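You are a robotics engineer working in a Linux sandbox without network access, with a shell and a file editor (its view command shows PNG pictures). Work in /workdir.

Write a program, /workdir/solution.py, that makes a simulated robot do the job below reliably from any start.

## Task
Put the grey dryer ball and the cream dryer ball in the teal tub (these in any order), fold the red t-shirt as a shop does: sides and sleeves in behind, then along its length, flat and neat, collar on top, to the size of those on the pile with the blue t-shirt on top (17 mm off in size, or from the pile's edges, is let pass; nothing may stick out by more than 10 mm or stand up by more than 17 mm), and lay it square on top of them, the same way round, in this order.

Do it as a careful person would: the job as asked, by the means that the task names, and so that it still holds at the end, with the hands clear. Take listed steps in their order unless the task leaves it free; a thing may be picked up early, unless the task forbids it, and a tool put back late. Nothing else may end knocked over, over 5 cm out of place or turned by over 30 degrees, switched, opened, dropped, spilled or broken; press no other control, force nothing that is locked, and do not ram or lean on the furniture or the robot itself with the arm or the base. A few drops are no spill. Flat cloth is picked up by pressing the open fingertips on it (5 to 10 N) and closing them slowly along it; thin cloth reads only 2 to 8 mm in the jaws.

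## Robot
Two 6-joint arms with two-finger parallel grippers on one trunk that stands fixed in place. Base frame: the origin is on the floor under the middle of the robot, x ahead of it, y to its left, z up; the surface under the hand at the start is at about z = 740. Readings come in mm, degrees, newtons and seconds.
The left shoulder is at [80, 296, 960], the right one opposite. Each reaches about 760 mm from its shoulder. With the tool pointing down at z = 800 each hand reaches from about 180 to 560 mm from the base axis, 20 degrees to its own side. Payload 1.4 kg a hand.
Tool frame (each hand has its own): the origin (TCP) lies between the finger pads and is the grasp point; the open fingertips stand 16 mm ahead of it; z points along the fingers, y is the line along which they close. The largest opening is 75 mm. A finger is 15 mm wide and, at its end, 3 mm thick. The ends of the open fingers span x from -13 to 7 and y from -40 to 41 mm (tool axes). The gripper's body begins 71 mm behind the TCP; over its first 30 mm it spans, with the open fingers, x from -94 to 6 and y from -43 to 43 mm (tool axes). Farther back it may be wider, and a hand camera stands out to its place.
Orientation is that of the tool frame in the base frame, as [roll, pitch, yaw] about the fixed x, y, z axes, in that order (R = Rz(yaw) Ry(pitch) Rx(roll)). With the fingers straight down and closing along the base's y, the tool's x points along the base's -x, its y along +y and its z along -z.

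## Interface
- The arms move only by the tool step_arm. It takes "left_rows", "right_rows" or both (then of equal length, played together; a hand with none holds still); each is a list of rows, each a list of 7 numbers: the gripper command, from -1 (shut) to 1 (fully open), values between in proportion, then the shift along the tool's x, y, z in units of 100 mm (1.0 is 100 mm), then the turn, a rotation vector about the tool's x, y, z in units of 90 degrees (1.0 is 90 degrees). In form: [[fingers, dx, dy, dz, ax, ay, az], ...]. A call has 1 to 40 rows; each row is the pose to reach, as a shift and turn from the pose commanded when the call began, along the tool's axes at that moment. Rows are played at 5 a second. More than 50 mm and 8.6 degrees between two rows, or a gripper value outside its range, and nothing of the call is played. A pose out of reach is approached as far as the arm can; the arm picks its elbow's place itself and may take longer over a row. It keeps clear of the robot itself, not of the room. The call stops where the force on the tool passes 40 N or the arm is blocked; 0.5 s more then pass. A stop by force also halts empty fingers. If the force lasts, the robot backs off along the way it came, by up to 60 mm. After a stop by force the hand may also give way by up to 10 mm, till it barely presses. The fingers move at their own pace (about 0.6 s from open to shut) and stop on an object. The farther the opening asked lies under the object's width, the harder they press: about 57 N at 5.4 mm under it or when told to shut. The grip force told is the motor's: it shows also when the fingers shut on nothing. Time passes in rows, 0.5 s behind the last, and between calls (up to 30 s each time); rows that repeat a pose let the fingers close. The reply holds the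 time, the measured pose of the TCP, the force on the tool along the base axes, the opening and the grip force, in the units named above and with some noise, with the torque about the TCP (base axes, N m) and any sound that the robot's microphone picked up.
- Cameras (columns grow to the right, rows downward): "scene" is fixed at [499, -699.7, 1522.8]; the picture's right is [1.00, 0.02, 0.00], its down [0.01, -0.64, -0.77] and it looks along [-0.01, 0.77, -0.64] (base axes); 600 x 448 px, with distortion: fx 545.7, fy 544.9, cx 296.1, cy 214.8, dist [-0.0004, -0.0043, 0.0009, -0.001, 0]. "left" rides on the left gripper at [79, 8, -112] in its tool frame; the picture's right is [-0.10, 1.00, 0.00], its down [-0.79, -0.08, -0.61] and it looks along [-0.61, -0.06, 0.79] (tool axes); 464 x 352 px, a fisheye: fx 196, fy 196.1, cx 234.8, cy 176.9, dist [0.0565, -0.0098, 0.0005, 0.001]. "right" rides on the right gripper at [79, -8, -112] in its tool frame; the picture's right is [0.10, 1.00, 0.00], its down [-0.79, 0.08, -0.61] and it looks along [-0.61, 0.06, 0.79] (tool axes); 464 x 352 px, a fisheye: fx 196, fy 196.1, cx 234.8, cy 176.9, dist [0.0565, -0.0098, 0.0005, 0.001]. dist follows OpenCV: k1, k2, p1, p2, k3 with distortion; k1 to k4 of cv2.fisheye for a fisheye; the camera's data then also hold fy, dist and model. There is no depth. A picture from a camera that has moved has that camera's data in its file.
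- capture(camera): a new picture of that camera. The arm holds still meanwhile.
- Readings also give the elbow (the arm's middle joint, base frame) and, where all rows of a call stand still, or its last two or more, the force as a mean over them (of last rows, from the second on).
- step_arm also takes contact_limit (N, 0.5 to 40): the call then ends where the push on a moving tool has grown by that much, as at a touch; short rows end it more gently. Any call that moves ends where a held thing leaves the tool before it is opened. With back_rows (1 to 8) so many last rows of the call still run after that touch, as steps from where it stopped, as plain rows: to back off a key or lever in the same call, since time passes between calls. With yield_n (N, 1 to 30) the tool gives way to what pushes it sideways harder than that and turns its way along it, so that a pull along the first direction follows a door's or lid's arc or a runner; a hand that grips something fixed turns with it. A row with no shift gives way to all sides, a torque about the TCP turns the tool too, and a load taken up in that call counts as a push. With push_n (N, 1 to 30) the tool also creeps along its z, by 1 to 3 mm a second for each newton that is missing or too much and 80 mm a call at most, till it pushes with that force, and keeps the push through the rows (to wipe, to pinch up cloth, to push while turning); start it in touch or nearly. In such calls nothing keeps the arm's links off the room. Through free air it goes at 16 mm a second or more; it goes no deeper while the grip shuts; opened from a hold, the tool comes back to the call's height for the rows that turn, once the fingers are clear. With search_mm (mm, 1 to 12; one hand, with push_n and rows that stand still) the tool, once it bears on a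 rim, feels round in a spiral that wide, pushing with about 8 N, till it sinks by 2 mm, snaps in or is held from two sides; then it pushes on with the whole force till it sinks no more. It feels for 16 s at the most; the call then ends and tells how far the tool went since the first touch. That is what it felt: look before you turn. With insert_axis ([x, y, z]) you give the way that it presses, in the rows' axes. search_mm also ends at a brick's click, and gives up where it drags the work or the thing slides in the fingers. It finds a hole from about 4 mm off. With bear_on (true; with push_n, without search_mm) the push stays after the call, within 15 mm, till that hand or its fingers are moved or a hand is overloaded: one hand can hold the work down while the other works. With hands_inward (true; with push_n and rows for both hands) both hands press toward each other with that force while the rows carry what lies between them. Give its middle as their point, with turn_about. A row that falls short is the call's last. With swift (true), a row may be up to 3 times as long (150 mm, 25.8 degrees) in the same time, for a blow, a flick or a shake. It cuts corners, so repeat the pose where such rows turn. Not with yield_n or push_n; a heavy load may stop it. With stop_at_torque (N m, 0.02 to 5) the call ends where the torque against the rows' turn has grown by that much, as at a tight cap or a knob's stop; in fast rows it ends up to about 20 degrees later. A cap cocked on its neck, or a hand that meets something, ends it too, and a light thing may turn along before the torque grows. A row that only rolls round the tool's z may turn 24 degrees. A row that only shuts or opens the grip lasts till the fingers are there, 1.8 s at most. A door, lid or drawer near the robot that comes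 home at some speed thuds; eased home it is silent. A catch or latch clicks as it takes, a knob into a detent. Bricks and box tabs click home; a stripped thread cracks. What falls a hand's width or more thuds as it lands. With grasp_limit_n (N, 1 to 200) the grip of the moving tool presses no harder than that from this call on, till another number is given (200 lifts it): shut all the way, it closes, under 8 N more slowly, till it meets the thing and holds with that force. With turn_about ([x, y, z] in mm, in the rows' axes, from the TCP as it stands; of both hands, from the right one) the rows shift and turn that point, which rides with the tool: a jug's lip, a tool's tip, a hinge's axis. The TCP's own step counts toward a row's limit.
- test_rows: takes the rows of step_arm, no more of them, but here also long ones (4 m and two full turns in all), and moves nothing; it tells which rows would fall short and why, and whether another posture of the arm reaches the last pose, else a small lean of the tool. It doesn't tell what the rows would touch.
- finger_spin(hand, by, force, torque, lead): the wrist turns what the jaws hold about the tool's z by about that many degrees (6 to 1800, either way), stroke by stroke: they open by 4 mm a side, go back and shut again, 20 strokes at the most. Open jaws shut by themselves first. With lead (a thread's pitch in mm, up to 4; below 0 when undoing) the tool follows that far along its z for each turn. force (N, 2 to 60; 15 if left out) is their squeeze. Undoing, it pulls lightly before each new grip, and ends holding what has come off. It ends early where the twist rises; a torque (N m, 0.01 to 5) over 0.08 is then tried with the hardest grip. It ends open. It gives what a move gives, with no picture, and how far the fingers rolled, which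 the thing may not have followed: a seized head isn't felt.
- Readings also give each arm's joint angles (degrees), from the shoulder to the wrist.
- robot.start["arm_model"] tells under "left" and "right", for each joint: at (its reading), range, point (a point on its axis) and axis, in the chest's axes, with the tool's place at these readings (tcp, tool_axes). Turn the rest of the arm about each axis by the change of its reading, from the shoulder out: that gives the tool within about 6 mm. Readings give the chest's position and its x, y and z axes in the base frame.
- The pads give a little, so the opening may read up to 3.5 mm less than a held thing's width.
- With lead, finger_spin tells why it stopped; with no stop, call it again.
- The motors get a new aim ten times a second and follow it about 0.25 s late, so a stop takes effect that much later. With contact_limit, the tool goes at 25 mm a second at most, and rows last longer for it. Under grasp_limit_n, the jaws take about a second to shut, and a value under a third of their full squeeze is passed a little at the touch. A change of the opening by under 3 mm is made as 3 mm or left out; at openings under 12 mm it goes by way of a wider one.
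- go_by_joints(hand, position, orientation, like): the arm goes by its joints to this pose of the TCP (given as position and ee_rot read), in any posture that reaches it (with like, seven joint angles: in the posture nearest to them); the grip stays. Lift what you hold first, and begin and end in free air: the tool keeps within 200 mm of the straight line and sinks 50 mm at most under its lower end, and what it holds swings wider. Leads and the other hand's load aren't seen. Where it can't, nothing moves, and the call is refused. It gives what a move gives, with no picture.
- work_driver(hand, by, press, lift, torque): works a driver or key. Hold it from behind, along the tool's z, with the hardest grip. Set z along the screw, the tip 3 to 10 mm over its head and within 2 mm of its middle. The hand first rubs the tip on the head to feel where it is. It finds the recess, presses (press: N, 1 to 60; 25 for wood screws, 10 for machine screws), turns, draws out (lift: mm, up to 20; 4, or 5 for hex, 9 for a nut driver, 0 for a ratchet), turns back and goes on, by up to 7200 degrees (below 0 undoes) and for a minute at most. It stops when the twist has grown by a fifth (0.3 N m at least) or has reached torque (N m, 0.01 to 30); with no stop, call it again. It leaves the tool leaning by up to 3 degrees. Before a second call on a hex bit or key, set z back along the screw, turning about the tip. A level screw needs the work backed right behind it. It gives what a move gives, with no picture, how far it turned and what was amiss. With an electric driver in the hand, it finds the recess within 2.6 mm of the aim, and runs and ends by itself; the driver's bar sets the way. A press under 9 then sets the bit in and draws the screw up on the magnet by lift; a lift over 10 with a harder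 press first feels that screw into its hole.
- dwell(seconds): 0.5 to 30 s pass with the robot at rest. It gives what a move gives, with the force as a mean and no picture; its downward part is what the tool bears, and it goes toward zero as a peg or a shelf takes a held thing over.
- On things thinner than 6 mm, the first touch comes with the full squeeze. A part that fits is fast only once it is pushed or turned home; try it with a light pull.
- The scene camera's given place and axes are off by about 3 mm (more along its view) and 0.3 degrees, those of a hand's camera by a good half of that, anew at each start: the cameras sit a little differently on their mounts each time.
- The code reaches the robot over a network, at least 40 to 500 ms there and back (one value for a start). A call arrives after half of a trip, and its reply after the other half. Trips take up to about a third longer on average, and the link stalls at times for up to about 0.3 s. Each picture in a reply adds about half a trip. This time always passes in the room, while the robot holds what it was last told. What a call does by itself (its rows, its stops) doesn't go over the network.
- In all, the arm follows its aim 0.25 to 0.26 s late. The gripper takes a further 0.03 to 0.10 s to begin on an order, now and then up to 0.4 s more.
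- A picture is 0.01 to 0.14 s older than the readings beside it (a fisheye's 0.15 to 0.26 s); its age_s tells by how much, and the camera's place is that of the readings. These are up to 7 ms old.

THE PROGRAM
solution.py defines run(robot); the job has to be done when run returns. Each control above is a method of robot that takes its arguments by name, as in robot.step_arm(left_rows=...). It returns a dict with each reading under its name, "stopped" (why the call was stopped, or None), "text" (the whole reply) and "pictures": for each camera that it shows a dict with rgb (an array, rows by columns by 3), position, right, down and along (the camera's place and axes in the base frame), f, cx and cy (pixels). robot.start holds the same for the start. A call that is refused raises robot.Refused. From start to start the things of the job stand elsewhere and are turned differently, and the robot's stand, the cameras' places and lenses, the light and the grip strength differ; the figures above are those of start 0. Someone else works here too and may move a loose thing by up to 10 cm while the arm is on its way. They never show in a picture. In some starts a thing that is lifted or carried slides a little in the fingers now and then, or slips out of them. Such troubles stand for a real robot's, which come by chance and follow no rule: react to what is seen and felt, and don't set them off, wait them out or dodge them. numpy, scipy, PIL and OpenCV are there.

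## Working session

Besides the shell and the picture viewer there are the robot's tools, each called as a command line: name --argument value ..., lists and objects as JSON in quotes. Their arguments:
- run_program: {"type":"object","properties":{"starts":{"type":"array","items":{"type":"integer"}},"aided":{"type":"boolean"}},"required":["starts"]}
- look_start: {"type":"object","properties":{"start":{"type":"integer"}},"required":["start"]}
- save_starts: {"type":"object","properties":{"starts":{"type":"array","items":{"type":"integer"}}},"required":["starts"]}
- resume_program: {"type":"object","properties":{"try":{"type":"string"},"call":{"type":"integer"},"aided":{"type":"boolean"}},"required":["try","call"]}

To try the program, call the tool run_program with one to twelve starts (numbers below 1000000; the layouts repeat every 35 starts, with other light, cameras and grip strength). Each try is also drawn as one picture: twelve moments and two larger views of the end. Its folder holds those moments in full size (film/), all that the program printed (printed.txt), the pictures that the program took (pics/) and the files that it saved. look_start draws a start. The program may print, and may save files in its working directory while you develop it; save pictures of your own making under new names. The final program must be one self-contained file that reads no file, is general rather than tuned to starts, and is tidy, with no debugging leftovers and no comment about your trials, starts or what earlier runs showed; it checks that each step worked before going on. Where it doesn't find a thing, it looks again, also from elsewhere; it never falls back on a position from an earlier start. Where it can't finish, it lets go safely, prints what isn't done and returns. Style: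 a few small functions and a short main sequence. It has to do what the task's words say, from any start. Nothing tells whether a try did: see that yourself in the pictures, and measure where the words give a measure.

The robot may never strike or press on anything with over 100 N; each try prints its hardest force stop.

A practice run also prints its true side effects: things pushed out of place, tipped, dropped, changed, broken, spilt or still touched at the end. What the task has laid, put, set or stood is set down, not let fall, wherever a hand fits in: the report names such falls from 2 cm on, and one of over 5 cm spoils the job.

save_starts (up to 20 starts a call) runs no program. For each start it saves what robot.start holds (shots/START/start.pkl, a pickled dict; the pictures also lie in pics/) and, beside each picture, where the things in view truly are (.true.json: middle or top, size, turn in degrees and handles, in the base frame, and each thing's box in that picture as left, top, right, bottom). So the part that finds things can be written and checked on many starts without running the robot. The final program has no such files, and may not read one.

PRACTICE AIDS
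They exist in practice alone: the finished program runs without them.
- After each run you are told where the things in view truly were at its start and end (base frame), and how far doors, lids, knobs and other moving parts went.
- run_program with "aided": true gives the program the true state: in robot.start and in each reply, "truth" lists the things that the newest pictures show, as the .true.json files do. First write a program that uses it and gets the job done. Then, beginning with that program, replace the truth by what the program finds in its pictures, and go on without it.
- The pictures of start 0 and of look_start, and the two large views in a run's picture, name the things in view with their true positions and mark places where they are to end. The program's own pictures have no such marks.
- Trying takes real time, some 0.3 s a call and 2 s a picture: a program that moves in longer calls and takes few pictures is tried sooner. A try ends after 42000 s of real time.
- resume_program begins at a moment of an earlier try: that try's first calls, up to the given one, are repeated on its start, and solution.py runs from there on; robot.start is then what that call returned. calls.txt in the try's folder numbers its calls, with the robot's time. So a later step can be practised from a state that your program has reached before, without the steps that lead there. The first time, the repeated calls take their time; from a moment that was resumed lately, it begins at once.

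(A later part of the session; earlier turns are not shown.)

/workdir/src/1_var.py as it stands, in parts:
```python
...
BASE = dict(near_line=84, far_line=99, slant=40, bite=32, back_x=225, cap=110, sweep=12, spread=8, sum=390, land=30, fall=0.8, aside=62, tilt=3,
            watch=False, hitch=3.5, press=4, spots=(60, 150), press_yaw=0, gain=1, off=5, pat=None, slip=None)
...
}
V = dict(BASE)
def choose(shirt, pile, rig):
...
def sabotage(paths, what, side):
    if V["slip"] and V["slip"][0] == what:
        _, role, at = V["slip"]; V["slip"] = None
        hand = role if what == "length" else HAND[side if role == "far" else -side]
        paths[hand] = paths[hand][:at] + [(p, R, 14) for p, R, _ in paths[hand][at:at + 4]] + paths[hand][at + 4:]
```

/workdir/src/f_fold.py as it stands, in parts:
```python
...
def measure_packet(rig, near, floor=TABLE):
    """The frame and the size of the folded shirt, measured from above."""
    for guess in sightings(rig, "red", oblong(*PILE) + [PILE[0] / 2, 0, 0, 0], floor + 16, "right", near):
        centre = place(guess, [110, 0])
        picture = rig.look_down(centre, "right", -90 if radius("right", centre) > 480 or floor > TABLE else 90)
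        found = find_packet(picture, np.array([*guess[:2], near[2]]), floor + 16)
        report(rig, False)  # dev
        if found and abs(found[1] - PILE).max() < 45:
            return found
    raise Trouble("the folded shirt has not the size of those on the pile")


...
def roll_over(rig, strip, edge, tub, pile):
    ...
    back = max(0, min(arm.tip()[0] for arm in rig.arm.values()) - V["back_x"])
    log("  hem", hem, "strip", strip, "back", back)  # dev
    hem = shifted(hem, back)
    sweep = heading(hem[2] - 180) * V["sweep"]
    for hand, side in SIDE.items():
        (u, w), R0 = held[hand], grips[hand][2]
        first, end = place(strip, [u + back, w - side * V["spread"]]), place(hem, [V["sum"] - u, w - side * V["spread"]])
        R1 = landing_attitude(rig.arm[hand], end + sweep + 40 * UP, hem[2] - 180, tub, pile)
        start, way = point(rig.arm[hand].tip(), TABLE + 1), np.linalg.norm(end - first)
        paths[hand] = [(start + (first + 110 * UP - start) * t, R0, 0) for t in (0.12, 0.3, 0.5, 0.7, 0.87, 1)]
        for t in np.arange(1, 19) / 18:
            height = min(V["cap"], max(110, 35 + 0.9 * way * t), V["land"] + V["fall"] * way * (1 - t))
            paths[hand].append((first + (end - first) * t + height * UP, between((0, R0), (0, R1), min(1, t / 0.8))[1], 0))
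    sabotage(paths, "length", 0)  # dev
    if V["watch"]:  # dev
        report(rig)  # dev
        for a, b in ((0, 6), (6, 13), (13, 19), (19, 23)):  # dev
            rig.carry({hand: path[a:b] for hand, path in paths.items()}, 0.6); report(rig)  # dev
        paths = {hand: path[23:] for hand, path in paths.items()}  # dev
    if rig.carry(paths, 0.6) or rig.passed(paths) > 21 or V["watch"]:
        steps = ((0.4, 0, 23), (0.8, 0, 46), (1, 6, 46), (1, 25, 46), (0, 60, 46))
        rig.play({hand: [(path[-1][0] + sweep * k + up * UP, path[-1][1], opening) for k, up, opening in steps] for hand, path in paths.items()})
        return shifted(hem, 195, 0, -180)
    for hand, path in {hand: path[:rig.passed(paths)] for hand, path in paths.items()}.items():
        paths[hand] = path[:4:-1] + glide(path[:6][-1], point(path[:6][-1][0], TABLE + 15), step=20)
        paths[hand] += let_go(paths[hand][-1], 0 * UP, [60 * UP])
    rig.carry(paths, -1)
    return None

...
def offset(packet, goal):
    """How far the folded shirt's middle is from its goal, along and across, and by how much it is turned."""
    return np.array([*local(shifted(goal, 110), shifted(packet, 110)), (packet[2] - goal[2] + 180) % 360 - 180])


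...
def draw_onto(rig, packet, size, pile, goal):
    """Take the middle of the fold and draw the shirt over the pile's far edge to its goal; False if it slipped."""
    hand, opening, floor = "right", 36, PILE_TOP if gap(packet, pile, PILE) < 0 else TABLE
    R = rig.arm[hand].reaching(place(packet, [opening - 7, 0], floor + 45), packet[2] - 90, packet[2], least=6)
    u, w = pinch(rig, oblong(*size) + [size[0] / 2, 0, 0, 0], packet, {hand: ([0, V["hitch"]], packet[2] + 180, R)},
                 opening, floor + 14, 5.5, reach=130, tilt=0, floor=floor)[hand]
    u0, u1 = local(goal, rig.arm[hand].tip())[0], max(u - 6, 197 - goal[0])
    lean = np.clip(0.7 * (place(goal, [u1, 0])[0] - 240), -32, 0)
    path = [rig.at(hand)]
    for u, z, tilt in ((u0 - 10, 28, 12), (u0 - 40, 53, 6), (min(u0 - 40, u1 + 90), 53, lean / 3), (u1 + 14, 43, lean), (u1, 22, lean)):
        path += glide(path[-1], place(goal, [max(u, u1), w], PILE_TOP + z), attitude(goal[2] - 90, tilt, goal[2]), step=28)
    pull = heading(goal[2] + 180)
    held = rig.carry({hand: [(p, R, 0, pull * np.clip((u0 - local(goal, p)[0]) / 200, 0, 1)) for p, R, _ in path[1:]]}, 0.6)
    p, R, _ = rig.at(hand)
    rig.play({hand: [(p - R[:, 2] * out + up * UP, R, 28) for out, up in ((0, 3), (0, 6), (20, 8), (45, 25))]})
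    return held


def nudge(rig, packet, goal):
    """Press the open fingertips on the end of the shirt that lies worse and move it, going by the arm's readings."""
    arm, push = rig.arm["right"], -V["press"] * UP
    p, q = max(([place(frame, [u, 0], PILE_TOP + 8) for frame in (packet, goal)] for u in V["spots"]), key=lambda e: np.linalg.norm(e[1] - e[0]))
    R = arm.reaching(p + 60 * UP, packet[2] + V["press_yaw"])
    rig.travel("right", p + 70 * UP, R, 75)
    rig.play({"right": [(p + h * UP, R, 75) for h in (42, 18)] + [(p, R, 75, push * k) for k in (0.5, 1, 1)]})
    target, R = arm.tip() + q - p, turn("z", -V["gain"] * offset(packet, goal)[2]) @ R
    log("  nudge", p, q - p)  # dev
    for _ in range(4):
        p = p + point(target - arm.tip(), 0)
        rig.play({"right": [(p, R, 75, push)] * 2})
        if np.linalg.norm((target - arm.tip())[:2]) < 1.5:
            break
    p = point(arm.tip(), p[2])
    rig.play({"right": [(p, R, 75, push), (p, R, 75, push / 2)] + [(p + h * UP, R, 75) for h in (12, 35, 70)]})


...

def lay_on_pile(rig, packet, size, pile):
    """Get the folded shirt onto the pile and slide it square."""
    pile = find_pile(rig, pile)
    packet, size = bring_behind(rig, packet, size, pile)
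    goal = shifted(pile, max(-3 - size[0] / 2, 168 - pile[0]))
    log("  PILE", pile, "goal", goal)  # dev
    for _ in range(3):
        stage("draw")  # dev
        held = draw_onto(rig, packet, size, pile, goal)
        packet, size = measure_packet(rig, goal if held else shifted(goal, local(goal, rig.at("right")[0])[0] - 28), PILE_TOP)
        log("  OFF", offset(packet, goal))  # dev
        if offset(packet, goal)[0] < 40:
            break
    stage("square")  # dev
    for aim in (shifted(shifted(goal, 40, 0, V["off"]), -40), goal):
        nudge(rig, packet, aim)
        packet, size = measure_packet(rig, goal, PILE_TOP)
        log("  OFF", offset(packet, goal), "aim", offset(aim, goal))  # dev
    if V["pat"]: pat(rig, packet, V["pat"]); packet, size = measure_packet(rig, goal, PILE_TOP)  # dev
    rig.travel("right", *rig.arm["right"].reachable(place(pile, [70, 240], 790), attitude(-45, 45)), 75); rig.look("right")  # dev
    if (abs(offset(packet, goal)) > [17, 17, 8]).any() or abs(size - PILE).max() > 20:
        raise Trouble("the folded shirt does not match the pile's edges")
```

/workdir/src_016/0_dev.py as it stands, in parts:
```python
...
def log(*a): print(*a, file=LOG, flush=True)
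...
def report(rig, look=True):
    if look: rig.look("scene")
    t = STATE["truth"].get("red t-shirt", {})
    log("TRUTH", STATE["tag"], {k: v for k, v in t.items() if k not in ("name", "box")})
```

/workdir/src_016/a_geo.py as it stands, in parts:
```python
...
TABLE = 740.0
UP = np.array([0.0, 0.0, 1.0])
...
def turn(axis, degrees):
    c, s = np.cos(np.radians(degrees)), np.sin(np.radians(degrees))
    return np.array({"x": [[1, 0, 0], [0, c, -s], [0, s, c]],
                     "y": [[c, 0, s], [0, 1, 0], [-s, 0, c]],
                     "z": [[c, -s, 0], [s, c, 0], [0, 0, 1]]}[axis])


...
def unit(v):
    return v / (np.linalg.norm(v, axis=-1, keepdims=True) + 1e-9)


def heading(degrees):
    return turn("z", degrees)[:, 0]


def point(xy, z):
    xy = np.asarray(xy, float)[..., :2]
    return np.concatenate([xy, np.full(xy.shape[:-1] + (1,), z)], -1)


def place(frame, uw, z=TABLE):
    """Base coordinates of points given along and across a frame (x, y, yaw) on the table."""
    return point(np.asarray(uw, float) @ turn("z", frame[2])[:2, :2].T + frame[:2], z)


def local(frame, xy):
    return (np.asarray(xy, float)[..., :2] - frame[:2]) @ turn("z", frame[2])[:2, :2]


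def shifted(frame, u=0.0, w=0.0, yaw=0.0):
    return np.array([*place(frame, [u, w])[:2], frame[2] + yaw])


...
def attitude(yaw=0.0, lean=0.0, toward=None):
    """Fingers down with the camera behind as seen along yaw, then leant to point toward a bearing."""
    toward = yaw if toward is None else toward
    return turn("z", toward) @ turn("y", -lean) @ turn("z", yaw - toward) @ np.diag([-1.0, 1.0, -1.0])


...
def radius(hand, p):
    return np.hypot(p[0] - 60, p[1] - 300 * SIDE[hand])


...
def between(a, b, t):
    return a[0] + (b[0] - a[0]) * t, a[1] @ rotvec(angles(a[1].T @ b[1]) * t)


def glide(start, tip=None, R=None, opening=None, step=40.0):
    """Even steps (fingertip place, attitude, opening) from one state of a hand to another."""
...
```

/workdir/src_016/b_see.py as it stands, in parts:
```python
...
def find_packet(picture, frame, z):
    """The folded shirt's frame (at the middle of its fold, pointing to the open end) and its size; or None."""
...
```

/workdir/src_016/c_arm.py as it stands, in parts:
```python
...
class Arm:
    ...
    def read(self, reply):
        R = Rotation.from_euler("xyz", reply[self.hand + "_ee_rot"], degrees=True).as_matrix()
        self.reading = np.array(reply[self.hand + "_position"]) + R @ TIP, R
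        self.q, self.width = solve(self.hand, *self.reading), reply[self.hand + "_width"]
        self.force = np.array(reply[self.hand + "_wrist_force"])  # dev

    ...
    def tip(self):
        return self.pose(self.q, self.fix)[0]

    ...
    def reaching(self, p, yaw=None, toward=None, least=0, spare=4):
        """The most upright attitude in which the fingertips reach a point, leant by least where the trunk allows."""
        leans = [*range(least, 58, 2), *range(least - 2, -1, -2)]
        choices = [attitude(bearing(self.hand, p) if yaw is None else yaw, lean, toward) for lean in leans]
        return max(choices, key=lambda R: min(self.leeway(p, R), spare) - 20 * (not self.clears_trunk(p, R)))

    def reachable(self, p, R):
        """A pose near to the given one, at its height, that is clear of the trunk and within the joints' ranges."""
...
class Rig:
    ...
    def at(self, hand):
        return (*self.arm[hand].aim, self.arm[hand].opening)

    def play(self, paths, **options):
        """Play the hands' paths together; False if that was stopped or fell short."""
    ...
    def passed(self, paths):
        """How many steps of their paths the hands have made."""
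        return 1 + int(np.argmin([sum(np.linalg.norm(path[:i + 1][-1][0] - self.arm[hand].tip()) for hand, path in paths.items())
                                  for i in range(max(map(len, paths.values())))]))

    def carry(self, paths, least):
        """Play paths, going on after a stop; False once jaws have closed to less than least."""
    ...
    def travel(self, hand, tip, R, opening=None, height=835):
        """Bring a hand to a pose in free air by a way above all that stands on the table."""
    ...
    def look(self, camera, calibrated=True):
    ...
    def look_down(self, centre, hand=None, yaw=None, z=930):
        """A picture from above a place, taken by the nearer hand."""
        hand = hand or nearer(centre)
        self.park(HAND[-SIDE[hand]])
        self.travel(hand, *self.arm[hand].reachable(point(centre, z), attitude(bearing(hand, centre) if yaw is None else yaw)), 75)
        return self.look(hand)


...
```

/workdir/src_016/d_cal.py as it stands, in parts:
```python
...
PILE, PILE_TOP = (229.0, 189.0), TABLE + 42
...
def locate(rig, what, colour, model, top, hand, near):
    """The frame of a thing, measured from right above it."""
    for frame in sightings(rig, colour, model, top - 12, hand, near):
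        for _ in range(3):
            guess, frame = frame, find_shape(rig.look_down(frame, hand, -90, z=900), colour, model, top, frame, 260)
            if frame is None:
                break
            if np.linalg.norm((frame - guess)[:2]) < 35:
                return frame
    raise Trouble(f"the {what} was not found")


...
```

```bash
cd /workdir && for d in runs/014_*; do echo "$d $(grep -m1 '^V ' $d/log.txt | grep -oE "'(lift|draw_[a-z]*)': [-0-9.]*" | tr '\n' ' ') $(sed -n '/== draw/,$p' $d/log.txt | grep -E 'pinch/play|draw_onto/play' | awk '{printf "%s ", $NF}') top $(grep -E '^TRUTH (behind|draw)' $d/log.txt | grep -oE "'top_z': [0-9]*" | tr '\n' ' ')"; done; grep -n "^V " runs/014_start154/log.txt | cut -c1-900; sed -n '/== behind/,$p' runs/014_start154/log.txt | cut -c1-200
```

```text
runs/014_start140 'draw_opening': 36 'lift': 95 'draw_land': 22 'draw_lean': 0 'draw_u': 16  35.5 7.9 5.0 28.1  top 'top_z': 778 'top_z': 817 
runs/014_start141 'draw_opening': 36 'lift': 95 'draw_land': 22 'draw_lean': 0 'draw_u': 16  35.8 4.2 3.9 27.7  top 'top_z': 795 'top_z': 820 
runs/014_start146 'draw_opening': 36 'lift': 95 'draw_land': 22 'draw_lean': 0 'draw_u': 16  35.6 4.1 4.1 28.1  top 'top_z': 779 'top_z': 819 
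runs/014_start147 'draw_opening': 36 'lift': 95 'draw_land': 22 'draw_lean': 0 'draw_u': 16  35.9 7.0 6.6 27.7  top 'top_z': 779 'top_z': 818 
runs/014_start154 'draw_opening': 36 'lift': 95 'draw_land': 22 'draw_lean': 0 'draw_u': 16  35.9 2.0 2.0 27.7  top 'top_z': 784 'top_z': 781 'top_z': 782 'top_z': 840 
runs/014_start157 'draw_opening': 28 'lift': 95 'draw_land': 22 'draw_lean': 0 'draw_u': 16  28.1 5.8 4.8 27.7  top 'top_z': 781 'top_z': 815 
runs/014_start160 'draw_opening': 36 'lift': 95 'draw_land': 22 'draw_lean': 0 'draw_u': 16  36.0 4.0 4.0 27.7  top 'top_z': 775 'top_z': 815 
runs/014_start162 'draw_opening': 36 'lift': 105 'draw_land': 22 'draw_lean': 0 'draw_u': 16  36.0 3.8 3.8 27.6  top 'top_z': 781 'top_z': 815 
runs/014_start167 'draw_opening': 36 'lift': 105 'draw_land': 22 'draw_lean': 0 'draw_u': 16  35.9 9.0 4.3 28.5  top 'top_z': 780 'top_z': 817 
runs/014_start169 'draw_opening': 36 'lift': 95 'draw_land': 22 'draw_lean': 0 'draw_u': 16  36.0 4.0 4.0 28.1  top 'top_z': 779 'top_z': 820 
runs/014_start173 'draw_opening': 28 'lift': 95 'draw_land': 22 'draw_lean': 0 'draw_u': 16  28.0 5.8 5.4 28.4  top 'top_z': 776 'top_z': 819 
runs/014_start174 'draw_opening': 36 'lift': 95 'draw_land': 22 'draw_lean': 0 'draw_u': 16  35.7 3.8 3.8 27.8  top 'top_z': 786 'top_z': 818 
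1:V {'roll': 2, 'inward': 2, 'aside': 52, 'far_line': 93, 'near_line': 89, 'side_rise': 0.9, 'side_land': 8, 'side_open': 24, 'near_ahead': 1, 'slide_step': 26, 'drag': 0.35, 'pull_force': 4.5, 'turn_n': 8, 'turn_w': 32, 'turn_u': 338, 'turn_force': 7.5, 'turn_by': 185, 'line': 204, 'corner_w': 80, 'slant': 60, 'near_yaw': 116, 'n': 16, 'bite': 34, 'rise': 0.9, 'cap': 90, 'fall': 0.45, 'land': 33, 'open': 46, 'sweep': 16, 'spread': 5, 'follow': 0, 'stage_force': 6, 'stage_u': 105, 'draw_opening': 36, 'lift': 95, 'draw_land': 22, 'draw_lean': 0, 'draw_u': 16}
== behind [441.7|3319]
[445.6|3327] travel/play r at [ 392.3 -496.8  900. ] err [ 3.5 -3.3 -0. ] rot [-0.3 -0.6  0.2] F [ 4.3 -3.1  0.7] w 75.0
  pic 51 right locate behind
  shape blue [ 389.1 -494.4    8.4] 672
TRUE pile {'name': 'folded blue t-shirt', 'centre': [391.0, -489.0, 771.0], 'size': [189.0, 229.0, 21.0], 'yaw': -83.0, 'tilt': 0, 'foot_top_z': [761.0, 782.0]}
[450.6|3339] travel/play r at [599.3 -13.4 820.1] err [1.5 1.8 5.1] rot [-0.1 -0.4  0.5] F [-5.4 -2.8  0.5] w 75.0
[457.1|3634] slide/play r at [ 640.1 -457.8  818.3] err [ 2.2 -0.1  3.3] rot [-0.2 -0.1  0.4] F [13.4 -3.9 -0.4] w 75.0
[461.6|3649] travel/play r at [ 504.3 -417.7  928.2] err [ 2.2  3.6 -1.9] rot [0.7 0.3 0.5] F [ 0.9 -0.1 -0.4] w 75.0
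  pic 52 right measure_packet behind
  packet [ 589.3 -473.8   13.3] [155.9 258.7] tips [ -57.   167.7 -135.8  145.5]
TRUTH behind {'centre': [646.0, -459.0, 750.0], 'corners': [[563.0, -574.0, 762.0], [751.0, -568.0, 748.0], [736.0, -324.0, 747.0], [535.0, -330.0, 751.0]], 'top_z': 784.0, 'own_corners': [[736.0, -32
  OFF [54.6 -8.9] 4.872318561824848
[466.6|3661] travel/play r at [ 688.9 -451.   820.1] err [-2.7 -1.3  5.1] rot [-0.2  0.1 -0.3] F [-11.8   3.1   0.2] w 75.0
[470.1|3797] slide/play r at [ 642.5 -453.2  813.9] err [ 4.6  4.4 -1.1] rot [ 0.2 -0.2  0.6] F [ 7.  -3.  -1.5] w 75.0
[474.6|3812] travel/play r at [ 502.2 -417.7  928.6] err [ 0.1  3.5 -1.5] rot [0.5 0.1 0.3] F [ 4.6 -0.6  1.2] w 75.0
  pic 53 right measure_packet behind
  packet [ 498.9 -465.3    3.9] [203.2 245.7] tips [  -4.8  220.7 -125.   131.7]
TRUTH behind {'centre': [605.0, -462.0, 750.0], 'corners': [[517.0, -573.0, 760.0], [704.0, -576.0, 748.0], [705.0, -335.0, 746.0], [501.0, -327.0, 749.0]], 'top_z': 781.0, 'own_corners': [[705.0, -33
  OFF [-33.6  12.7] -4.516636648139013
[479.5|3823] travel/play r at [ 603.  -458.1  816.9] err [-0.7  0.1  1.9] rot [-0.2  0.1 -0.2] F [-0.6 -0.7  0.5] w 75.0
[482.8|3884] slide/play r at [ 639.8 -457.4  815.3] err [1.9 0.3 0.3] rot [-0.5  0.1  0.2] F [-0.6  0.5 -1.4] w 75.0
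[487.3|3895] travel/play r at [ 504.9 -418.7  930.3] err [2.8 2.6 0.2] rot [ 0.4 -0.2  0.5] F [ 4.5 -1.8 -0.3] w 75.0
  pic 54 right measure_packet behind
  packet [ 587.3 -478.    14.3] [153.5 259.3] tips [ -59.8  164.1 -133.1  144.4]
TRUTH behind {'centre': [643.0, -463.0, 750.0], 'corners': [[561.0, -579.0, 761.0], [748.0, -572.0, 748.0], [732.0, -327.0, 746.0], [527.0, -338.0, 749.0]], 'top_z': 782.0, 'own_corners': [[732.0, -32
  OFF [ 52.  -12.7] 5.943408428995641
== draw [487.3|3896]
[490.5|3901] travel/play r at [ 603.8 -476.   790.5] err [ 4.9 -1.   4.5] rot [-0.3 -0.6  0.2] F [ 1.8 -0.1  1.7] w 36.1
  pic 55 right pinch draw
  local right [  5.3 -13.6   0. ] 100 tilt [0. 0. 0.] True
[493.1|3924] pinch/play r at [ 606.5 -489.7  752.1] err [ 2.3 -1.1 11.1] rot [-0.5 -0.6  0.2] F [ 2.5 -2.7  8.4] w 35.9
  OUT OF RANGE right [ 624.  -485.3  741. ] [-25.   82.2  27.6  50.   16.3  52.7]
  OUT OF RANGE right [ 624.  -485.3  741. ] [-25.   82.2  27.6  50.   16.3  52.7]
[495.0|3960] pinch/play r at [ 623.2 -481.8  732.9] err [-0.7  3.5 -8.1] rot [0.5 0.9 0.4] F [ 4.8 -4.3  3.8] w 2.0
  held {'right': array([32. , -1.7])}
  OUT OF RANGE right [ 619.5 -478.   764. ] [-23.5  85.   14.9  63.7  12.1  54.9]
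  OUT OF RANGE right [ 614.9 -470.7  787. ] [-22.   81.8  14.9  70.8   8.2  57.5]
  OUT OF RANGE right [ 610.4 -463.4  810. ] [-20.5  79.   14.9  77.8   4.6  60.2]
  OUT OF RANGE right [ 595.6 -465.6  822.5] [-20.8  77.5  14.9  82.    3.2  59.7]
  OUT OF RANGE right [ 580.7 -467.8  835. ] [-21.1  76.   14.9  86.2   1.7  59.2]
  OUT OF RANGE right [ 555.8 -471.5  835. ] [-22.3  75.5  14.9  87.4   1.4  58. ]
  OUT OF RANGE right [ 530.8 -475.1  835. ] [-23.6  71.2  22.6  84.7   1.1  56.7]
[499.5|4040] draw_onto/play r at [ 287.2 -502.8  800.4] err [-4.7  7.6 -3.6] rot [1.  0.7 0.7] F [-3.   5.   1.1] w 2.0
[501.2|4063] draw_onto/play r at [ 292.5 -508.6  876.3] err [0.6 1.8 2.3] rot [-0.  -0.5  0.5] F [ 3.1 -1.1 -1.7] w 27.7
[503.3|4066] travel/play r at [ 384.7 -494.9  931.4] err [0.  0.1 1.4] rot [ 0.1 -0.4 -0. ] F [-5.2  1.7 -1.9] w 74.8
  pic 56 right measure_packet draw
  packet [ 300.6 -470.3    8.9] [215.3 194. ] tips [ -19.1  224.4 -105.2  101.7]
TRUTH draw {'centre': [418.0, -448.0, 785.0], 'corners': [[291.0, -509.0, 799.0], [555.0, -545.0, 742.0], [539.0, -317.0, 745.0], [331.0, -348.0, 748.0]], 'top_z': 840.0, 'own_corners': [[539.0, -317.
  OFF [30.5 36.8] 0.4565681976704674
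== end [503.3|4068]
[507.2|4074] travel/play r at [ 426.5 -243.8  794.4] err [3.3 3.  4.4] rot [ 0.5 -0.8  0.4] F [-1.  -0.3  3. ] w 74.8
  pic 57 right run end
[511.8|4084] travel/play r at [ 270.3 -450.   959.9] err [ 0.3 -0.  -0.1] rot [-0.4 -0.4  0.3] F [ 4.6 -1.1  0.6] w 74.8
  pic 58 scene report end
TRUTH end {'centre': [418.0, -448.0, 785.0], 'corners': [[291.0, -509.0, 799.0], [555.0, -545.0, 742.0], [539.0, -317.0, 745.0], [331.0, -348.0, 748.0]], 'top_z': 840.0, 'own_corners': [[539.0, -317.0
```

```bash
cd /workdir && python - <<'EOF'
import re
p='src/f_fold.py'; s=open(p).read()

old=s[s.index("        start, way = point(rig.arm[hand].tip(), TABLE + 1), np.linalg.norm(end - first)"):s.index('        steps = ((0.4, 0, 23)')]
new='''        start, last = point(rig.arm[hand].tip(), TABLE + 1), end - unit(sweep) * V["drop"] + V["cap"] * UP
        first = first + V["cap"] * UP
        paths[hand] = ([(start + (first - start) * t, R0, 0) for t in (0.12, 0.3, 0.5, 0.7, 0.87, 1)]
                       + [(*between((first, R0), (last, R1), t), 0) for t in np.arange(1, 16) / 15]
                       + [(last + (end + V["land"] * UP - last) * t, R1, 0) for t in (0.25, 0.5, 0.75, 1)])
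    sabotage(paths, "length", 0)  # dev
    if V["watch"]:  # dev
        report(rig)  # dev
        for a, b in ((0, 6), (6, 18), (18, 21), (21, 24)):  # dev
            rig.carry({hand: path[a:b] for hand, path in paths.items()}, 0.6); report(rig)  # dev
        paths = {hand: path[24:] for hand, path in paths.items()}  # dev
    if rig.carry(paths, 0.6) or rig.passed(paths) > 21 or V["watch"]:
'''
s=s.replace(old,new)

old=s[s.index('        picture = rig.look_down(centre, "right", -90 if radius'):s.index('        found = find_packet(')]
new='''        yaw = -90 if radius("right", centre) > 480 or floor > TABLE else 90
        picture = rig.look_down(centre + 35 * heading(yaw), "right", yaw, z=floor + 180)
'''
s=s.replace(old,new)

old=s[s.index("    path = [rig.at(hand)]\n    for u, z, tilt in ((u0 - 10"):s.index("    p, R, _ = rig.at(hand)\n    rig.play({hand: [(p - R[:, 2] * out")]
new='''    path, H = [rig.at(hand)], V["lift"]
    for u, z, tilt in ((u0 - 10, 28, 12), (u0 - 25, H, 6), (min(u0 - 25, u1 + 60 + H), H, lean / 3), (u1 + H / 4, 11 + 0.6 * H, lean), (u1, 22, lean)):
        p = place(goal, [max(u, u1), w], PILE_TOP + z)
        R = rig.arm[hand].reaching(p, goal[2] - 90, goal[2], least=tilt) if tilt > 0 else attitude(goal[2] - 90, tilt, goal[2])
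        path += glide(path[-1], p, R, step=28)
    pull = heading(goal[2] + 180)
    path = [(p, R, 0, pull * np.clip((u0 - local(goal, p)[0]) / 200, 0, 1)) for p, R, _ in path[1:]]
    if V["watch_draw"]:  # dev
        for d in (24, 70, 125, 180, 235):  # dev
            n = max(1, sum(local(goal, p)[0] > u0 - d - 2 for p, *_ in path[:-1]))  # dev
            if len(path) > 1: rig.carry({hand: path[:n]}, 0.6); path = path[n:]; rig.look("left" if pile[1] > -400 else "right"); report(rig, False)  # dev
    held = rig.carry({hand: path}, 0.6)
'''
s=s.replace(old,new)
s=s.replace('''    R = rig.arm[hand].reaching(place(packet, [opening - 7, 0]''','''    if V["watch_draw"] and pile[1] > -400: rig.travel("left", *rig.arm["left"].reachable(place(pile, [90, 290], 775), attitude(-90, 45)), 75)  # dev
    R = rig.arm[hand].reaching(place(packet, [opening - 7, 0]''')

old=s[s.index("def nudge("):s.index("def lay_on_pile")]
new='''def nudge(rig, p, way, yaw, twist, opening):
    """Press the fingertips on the shirt on the pile at p and move them along a way, going by the arm's readings."""
    arm, push = rig.arm["right"], -V["press"] * UP
    R = arm.reaching(p + 60 * UP, yaw)
    rig.travel("right", p + 70 * UP, R, opening)
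    rig.play({"right": [(p + h * UP, R, opening) for h in (42, 18)] + [(p, R, opening, push * k) for k in (0.5, 1, 1)]})
    target, R = arm.tip() + way, turn("z", twist) @ R
    log("  nudge", p, way, twist)  # dev
    for _ in range(4):
        if np.linalg.norm((target - arm.tip())[:2]) > 1.5:
            p = p + point(target - arm.tip(), 0)
            rig.play({"right": [(p, R, opening, push)] * 2})
    p = point(arm.tip(), p[2])
    rig.play({"right": [(p, R, opening, push), (p, R, opening, push / 2)] + [(p + h * UP, R, opening) for h in (12, 35, 70)]})


def square_up(rig, packet, size, goal):
    """Pat the shirt's fold flat, and nudge whichever end lies off its goal; returns its frame and size."""
    for w in (-55, 55):
        nudge(rig, place(packet, [V["pat_u"], w], PILE_TOP + 8), 0 * UP, packet[2] - 90, 0, 40)
        rig.look("right"); report(rig, False)  # dev
    for attempt in range(4):
        packet, size = measure_packet(rig, goal, PILE_TOP)
        log("  OFF", offset(packet, goal))  # dev
        front, back = (place(goal, [u, 0]) - place(packet, [u, 0]) for u in (0, size[0]))
        if attempt == 3 or max(np.linalg.norm(front), np.linalg.norm(back)) < V["enough"]:
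            return packet, size
        u = 60 if np.linalg.norm(front) > np.linalg.norm(back) else V["spot"]
        way = place(goal, [u, 0]) - place(packet, [u, 0])
        nudge(rig, place(packet, [u, 0], PILE_TOP + 8), way + V["extra"] * unit(way), packet[2] + V["press_yaw"], -offset(packet, goal)[2], 75)


'''
s=s.replace(old,new)
old=s[s.index('    for aim in (shifted(shifted(goal, 40'):s.index('    rig.travel("right", *rig.arm["right"].reachable(place(pile, [70, 240]')]
s=s.replace(old,'    packet, size = square_up(rig, packet, size, goal)\n')
open(p,'w').write(s)

p='src/d_cal.py'; s=open(p).read()
s=s.replace("rig.look_down(frame, hand, -90, z=900)","rig.look_down(frame - [0, 35, 0], hand, -90, z=top + 180)")
open(p,'w').write(s)

p='src/1_var.py'; s=open(p).read()
old=s[s.index('BASE = '):s.index('V = dict(BASE)')]
new='''BASE = dict(near_line=84, far_line=99, slant=40, bite=32, back_x=225, cap=110, sweep=12, spread=8, sum=390, land=30, drop=45, aside=62, tilt=3,
            watch=False, watch_draw=True, hitch=3.5, lift=53, press=6, pat_u=45, enough=7, extra=5, spot=135, press_yaw=0, slip=None)
VARIANTS = {
    2: dict(drop=25, watch=True, lift=53), 3: dict(drop=25, lift=75, press_yaw=-90, spot=120), 4: dict(drop=25, cap=95, lift=100),
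    5: dict(drop=45, watch=True, lift=75, hitch=9), 8: dict(drop=45, lift=100, hitch=9, press_yaw=-90, spot=120), 9: dict(drop=45, cap=95, lift=53, hitch=9),
    12: dict(drop=45, sum=380, lift=100, pat_u=35), 13: dict(drop=70, sum=380, lift=75, pat_u=35), 15: dict(drop=25, sum=380, watch=True, lift=100, hitch=9, press_yaw=-90, spot=120),
    16: dict(drop=45, sum=380, cap=95, lift=75, hitch=9, pat_u=35), 21: dict(drop=25, sum=400, lift=53, hitch=9), 26: dict(drop=45, bite=26, lift=75, press_yaw=-90, spot=120),
}
'''
s=s.replace(old,new)
open(p,'w').write(s)
EOF
./build.sh && SOFT=1 SEED=3 python dev/fake2.py 2 3 4 5 8 9 12 13 15 16 21 26 2>&1 | grep -v slant | sed -E "s/\('(balls|side .|turn)'[^:]*: -?[0-9]+,? ?//g" | cut -c1-420
```

```text
2 time 427
    {('square', 'r', 'plate'): -3, ('square', 'r', 'tip fold'): 4}
3 time 391
    {('draw', 'r', 'tip fold'): -72, ('square', 'r', 'tip fold'): -9}
4 time 405
    {('length', 'bodies'): 54, ('draw', 'r', 'tip fold'): 23, ('square', 'r', 'plate'): -21, ('square', 'r', 'tip fold'): 2}
5 time 401
    {('length', 'bodies'): 42, ('draw', 'r', 'tip fold'): -61, ('draw', 'r', 'plate'): 7, ('square', 'r', 'plate'): -22, ('square', 'r', 'tip fold'): -6}
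8 time 404
    {('length', 'r', 'plate'): 6, ('length', 'bodies'): 53, ('draw', 'r', 'tip fold'): 20, ('square', 'r', 'plate'): -24, ('square', 'r', 'tip fold'): 1}
9 time 399
    {('length', 'r', 'camfloor'): 0, ('draw', 'r', 'tip fold'): -66, ('square', 'r', 'tip fold'): -5}
12 time 402
    {('length', 'r', 'camfloor'): -1, ('draw', 'r', 'tip fold'): -68, ('square', 'r', 'tip fold'): -8}
13 time 392
    {('draw', 'r', 'tip fold'): -57, ('square', 'r', 'tip fold'): 0, ('square', 'r', 'plate'): -14}
15 time 396
    {('draw', 'r', 'tip fold'): -62, ('square', 'r', 'tip fold'): -3}
16 time 416
    {('draw', 'r', 'tip fold'): -52, ('square', 'r', 'tip fold'): 4, ('square', 'r', 'plate'): -18}
21 time 396
    {('length', 'bodies'): 45, ('draw', 'r', 'tip fold'): 19, ('square', 'r', 'tip fold'): -3}
26 time 410
    {('square', 'r', 'tip fold'): 2}
```

```bash
cd /workdir && ls && ls src && wc -l src/* && cat build.sh && cat src/0_dev.py src/1_var.py
```

```text
build.sh
calan.py
calan2.py
calfit.pkl
dev
fr.py
kin.py
log.txt
old
outline.py
pics
runs
shots
solution.py
src
src_010
src_011
src_012
src_013
src_014
src_015
src_016
start0
tmp
tools.py
v
0_dev.py
1_var.py
a_geo.py
b_see.py
c_arm.py
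d_cal.py
e_ball.py
f_fold.py
g_run.py
   28 src/0_dev.py
   19 src/1_var.py
  133 src/a_geo.py
  213 src/b_see.py
  206 src/c_arm.py
  140 src/d_cal.py
  119 src/e_ball.py
  392 src/f_fold.py
   38 src/g_run.py
 1288 total
#!/bin/sh
cd /workdir/src && cat 0_dev.py 1_var.py a_geo.py b_see.py c_arm.py d_cal.py e_ball.py f_fold.py g_run.py > ../solution.py
import time, pickle, sys
import numpy as np
np.set_printoptions(precision=1, suppress=True, linewidth=200)
LOG = open("log.txt", "w")
T0 = time.time()
STATE = dict(n=0, truth={}, tag="", clock=0)
def log(*a): print(*a, file=LOG, flush=True)
def trace(rig, reply, paths):
    STATE["clock"] = reply["clock"]
    tag = "/".join(sys._getframe(i).f_code.co_name for i in (3, 2))
    extra = [l[:220] for l in reply["text"].split("\n") if not l.startswith(("clock", "left_", "right_", "chest", "stops so")) and "joints allow" not in l]
    if extra: log("  TEXT", tag, extra)
    for h in paths:
        a = rig.arm[h]; p, R = a.pose(a.q, a.fix)
        log(f"[{reply['clock']:.1f}|{time.time()-T0:.0f}] {tag} {h[0]} at {p} err {p - a.aim[0]} rot {angles(R @ a.aim[1].T)} F {a.force} w {a.width}")
def keep(rig, camera, picture, reply):
    STATE["n"] += 1
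    STATE["truth"].update({t["name"]: t for t in reply.get("truth") or [] if "top" not in t})
    tag = sys._getframe(2).f_code.co_name
    if tag == "look_down": tag = sys._getframe(3).f_code.co_name
    log("  pic", STATE["n"], camera, tag, STATE["tag"])
    pickle.dump(dict(picture, rgb=np.clip(picture["rgb"] * 160, 0, 255).astype(np.uint8), camera=camera, tag=tag, stage=STATE["tag"], truth=dict(STATE["truth"])), open(f"p{STATE['n']:03d}.pkl", "wb"))
def stage(tag):
    STATE["tag"] = tag; log("==", tag, f"[{STATE['clock']:.1f}|{time.time()-T0:.0f}]")
def report(rig, look=True):
    if look: rig.look("scene")
    t = STATE["truth"].get("red t-shirt", {})
    log("TRUTH", STATE["tag"], {k: v for k, v in t.items() if k not in ("name", "box")})
LAYOUTS = {0: [274, 79, 383, -317], 1: [175, 29, 288, -333], 2: [174, -20, 286, -370], 3: [274, 29, 385, -367], 4: [175, 29, 279, -367], 5: [174, 79, 287, -266], 6: [224, 29, 336, -343], 7: [224, 79, 334, -280], 8: [174, 29, 279, -341], 9: [224, 29, 338, -333], 10: [224, -20, 335, -366], 11: [174, -70, 280, -444], 12: [274, 29, 381, -299], 13: [174, -70, 293, -447], 14: [274, -120, 391, -489], 15: [274, -70, 390, -438], 16: [174, -20, 289, -389], 17: [224, -70, 336, -433], 18: [274, 29, 396, -331], 19: [174, 79, 288, -283], 20: [174, -20, 284, -393], 21: [224, -70, 335, -480], 22: [224, -70, 328, -426], 23: [174, -20, 283, -366], 24: [174, -20, 297, -371], 25: [224, 29, 338, -333], 26: [225, -20, 336, -424], 27: [224, -70, 333, -407], 28: [224, -20, 338, -383], 29: [174, -120, 287, -531], 30: [224, -70, 335, -468], 31: [274, -70, 388, -433], 32: [274, 29, 388, -341], 33: [274, -20, 384, -412], 34: [224, 79, 340, -261]}
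BASE = dict(near_line=84, far_line=99, slant=40, bite=32, back_x=225, cap=110, sweep=12, spread=8, sum=390, land=30, drop=45, aside=62, tilt=3,
            watch=False, watch_draw=True, hitch=3.5, lift=53, press=6, pat_u=45, enough=7, extra=5, spot=135, press_yaw=0, slip=None)
VARIANTS = {
    2: dict(drop=25, watch=True, lift=53), 3: dict(drop=25, lift=75, press_yaw=-90, spot=120), 4: dict(drop=25, cap=95, lift=100),
    5: dict(drop=45, watch=True, lift=75, hitch=9), 8: dict(drop=45, lift=100, hitch=9, press_yaw=-90, spot=120), 9: dict(drop=45, cap=95, lift=53, hitch=9),
    12: dict(drop=45, sum=380, lift=100, pat_u=35), 13: dict(drop=70, sum=380, lift=75, pat_u=35), 15: dict(drop=25, sum=380, watch=True, lift=100, hitch=9, press_yaw=-90, spot=120),
    16: dict(drop=45, sum=380, cap=95, lift=75, hitch=9, pat_u=35), 21: dict(drop=25, sum=400, lift=53, hitch=9), 26: dict(drop=45, bite=26, lift=75, press_yaw=-90, spot=120),
}
V = dict(BASE)
def choose(shirt, pile, rig):
    k = min(VARIANTS or [0], key=lambda k: np.linalg.norm(np.r_[shirt[:2], pile[:2]] + [0, 0, -2, 4] - LAYOUTS[k]))
    V.update(VARIANTS.get(k, {})); log("V", k, VARIANTS.get(k), V); log("FIX", {h: a.fix.round(3).tolist() for h, a in rig.arm.items()})
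    stage("balls")
def sabotage(paths, what, side):
    if V["slip"] and V["slip"][0] == what:
        _, role, at = V["slip"]; V["slip"] = None
        hand = role if what == "length" else HAND[side if role == "far" else -side]
        paths[hand] = paths[hand][:at] + [(p, R, 14) for p, R, _ in paths[hand][at:at + 4]] + paths[hand][at + 4:]
```

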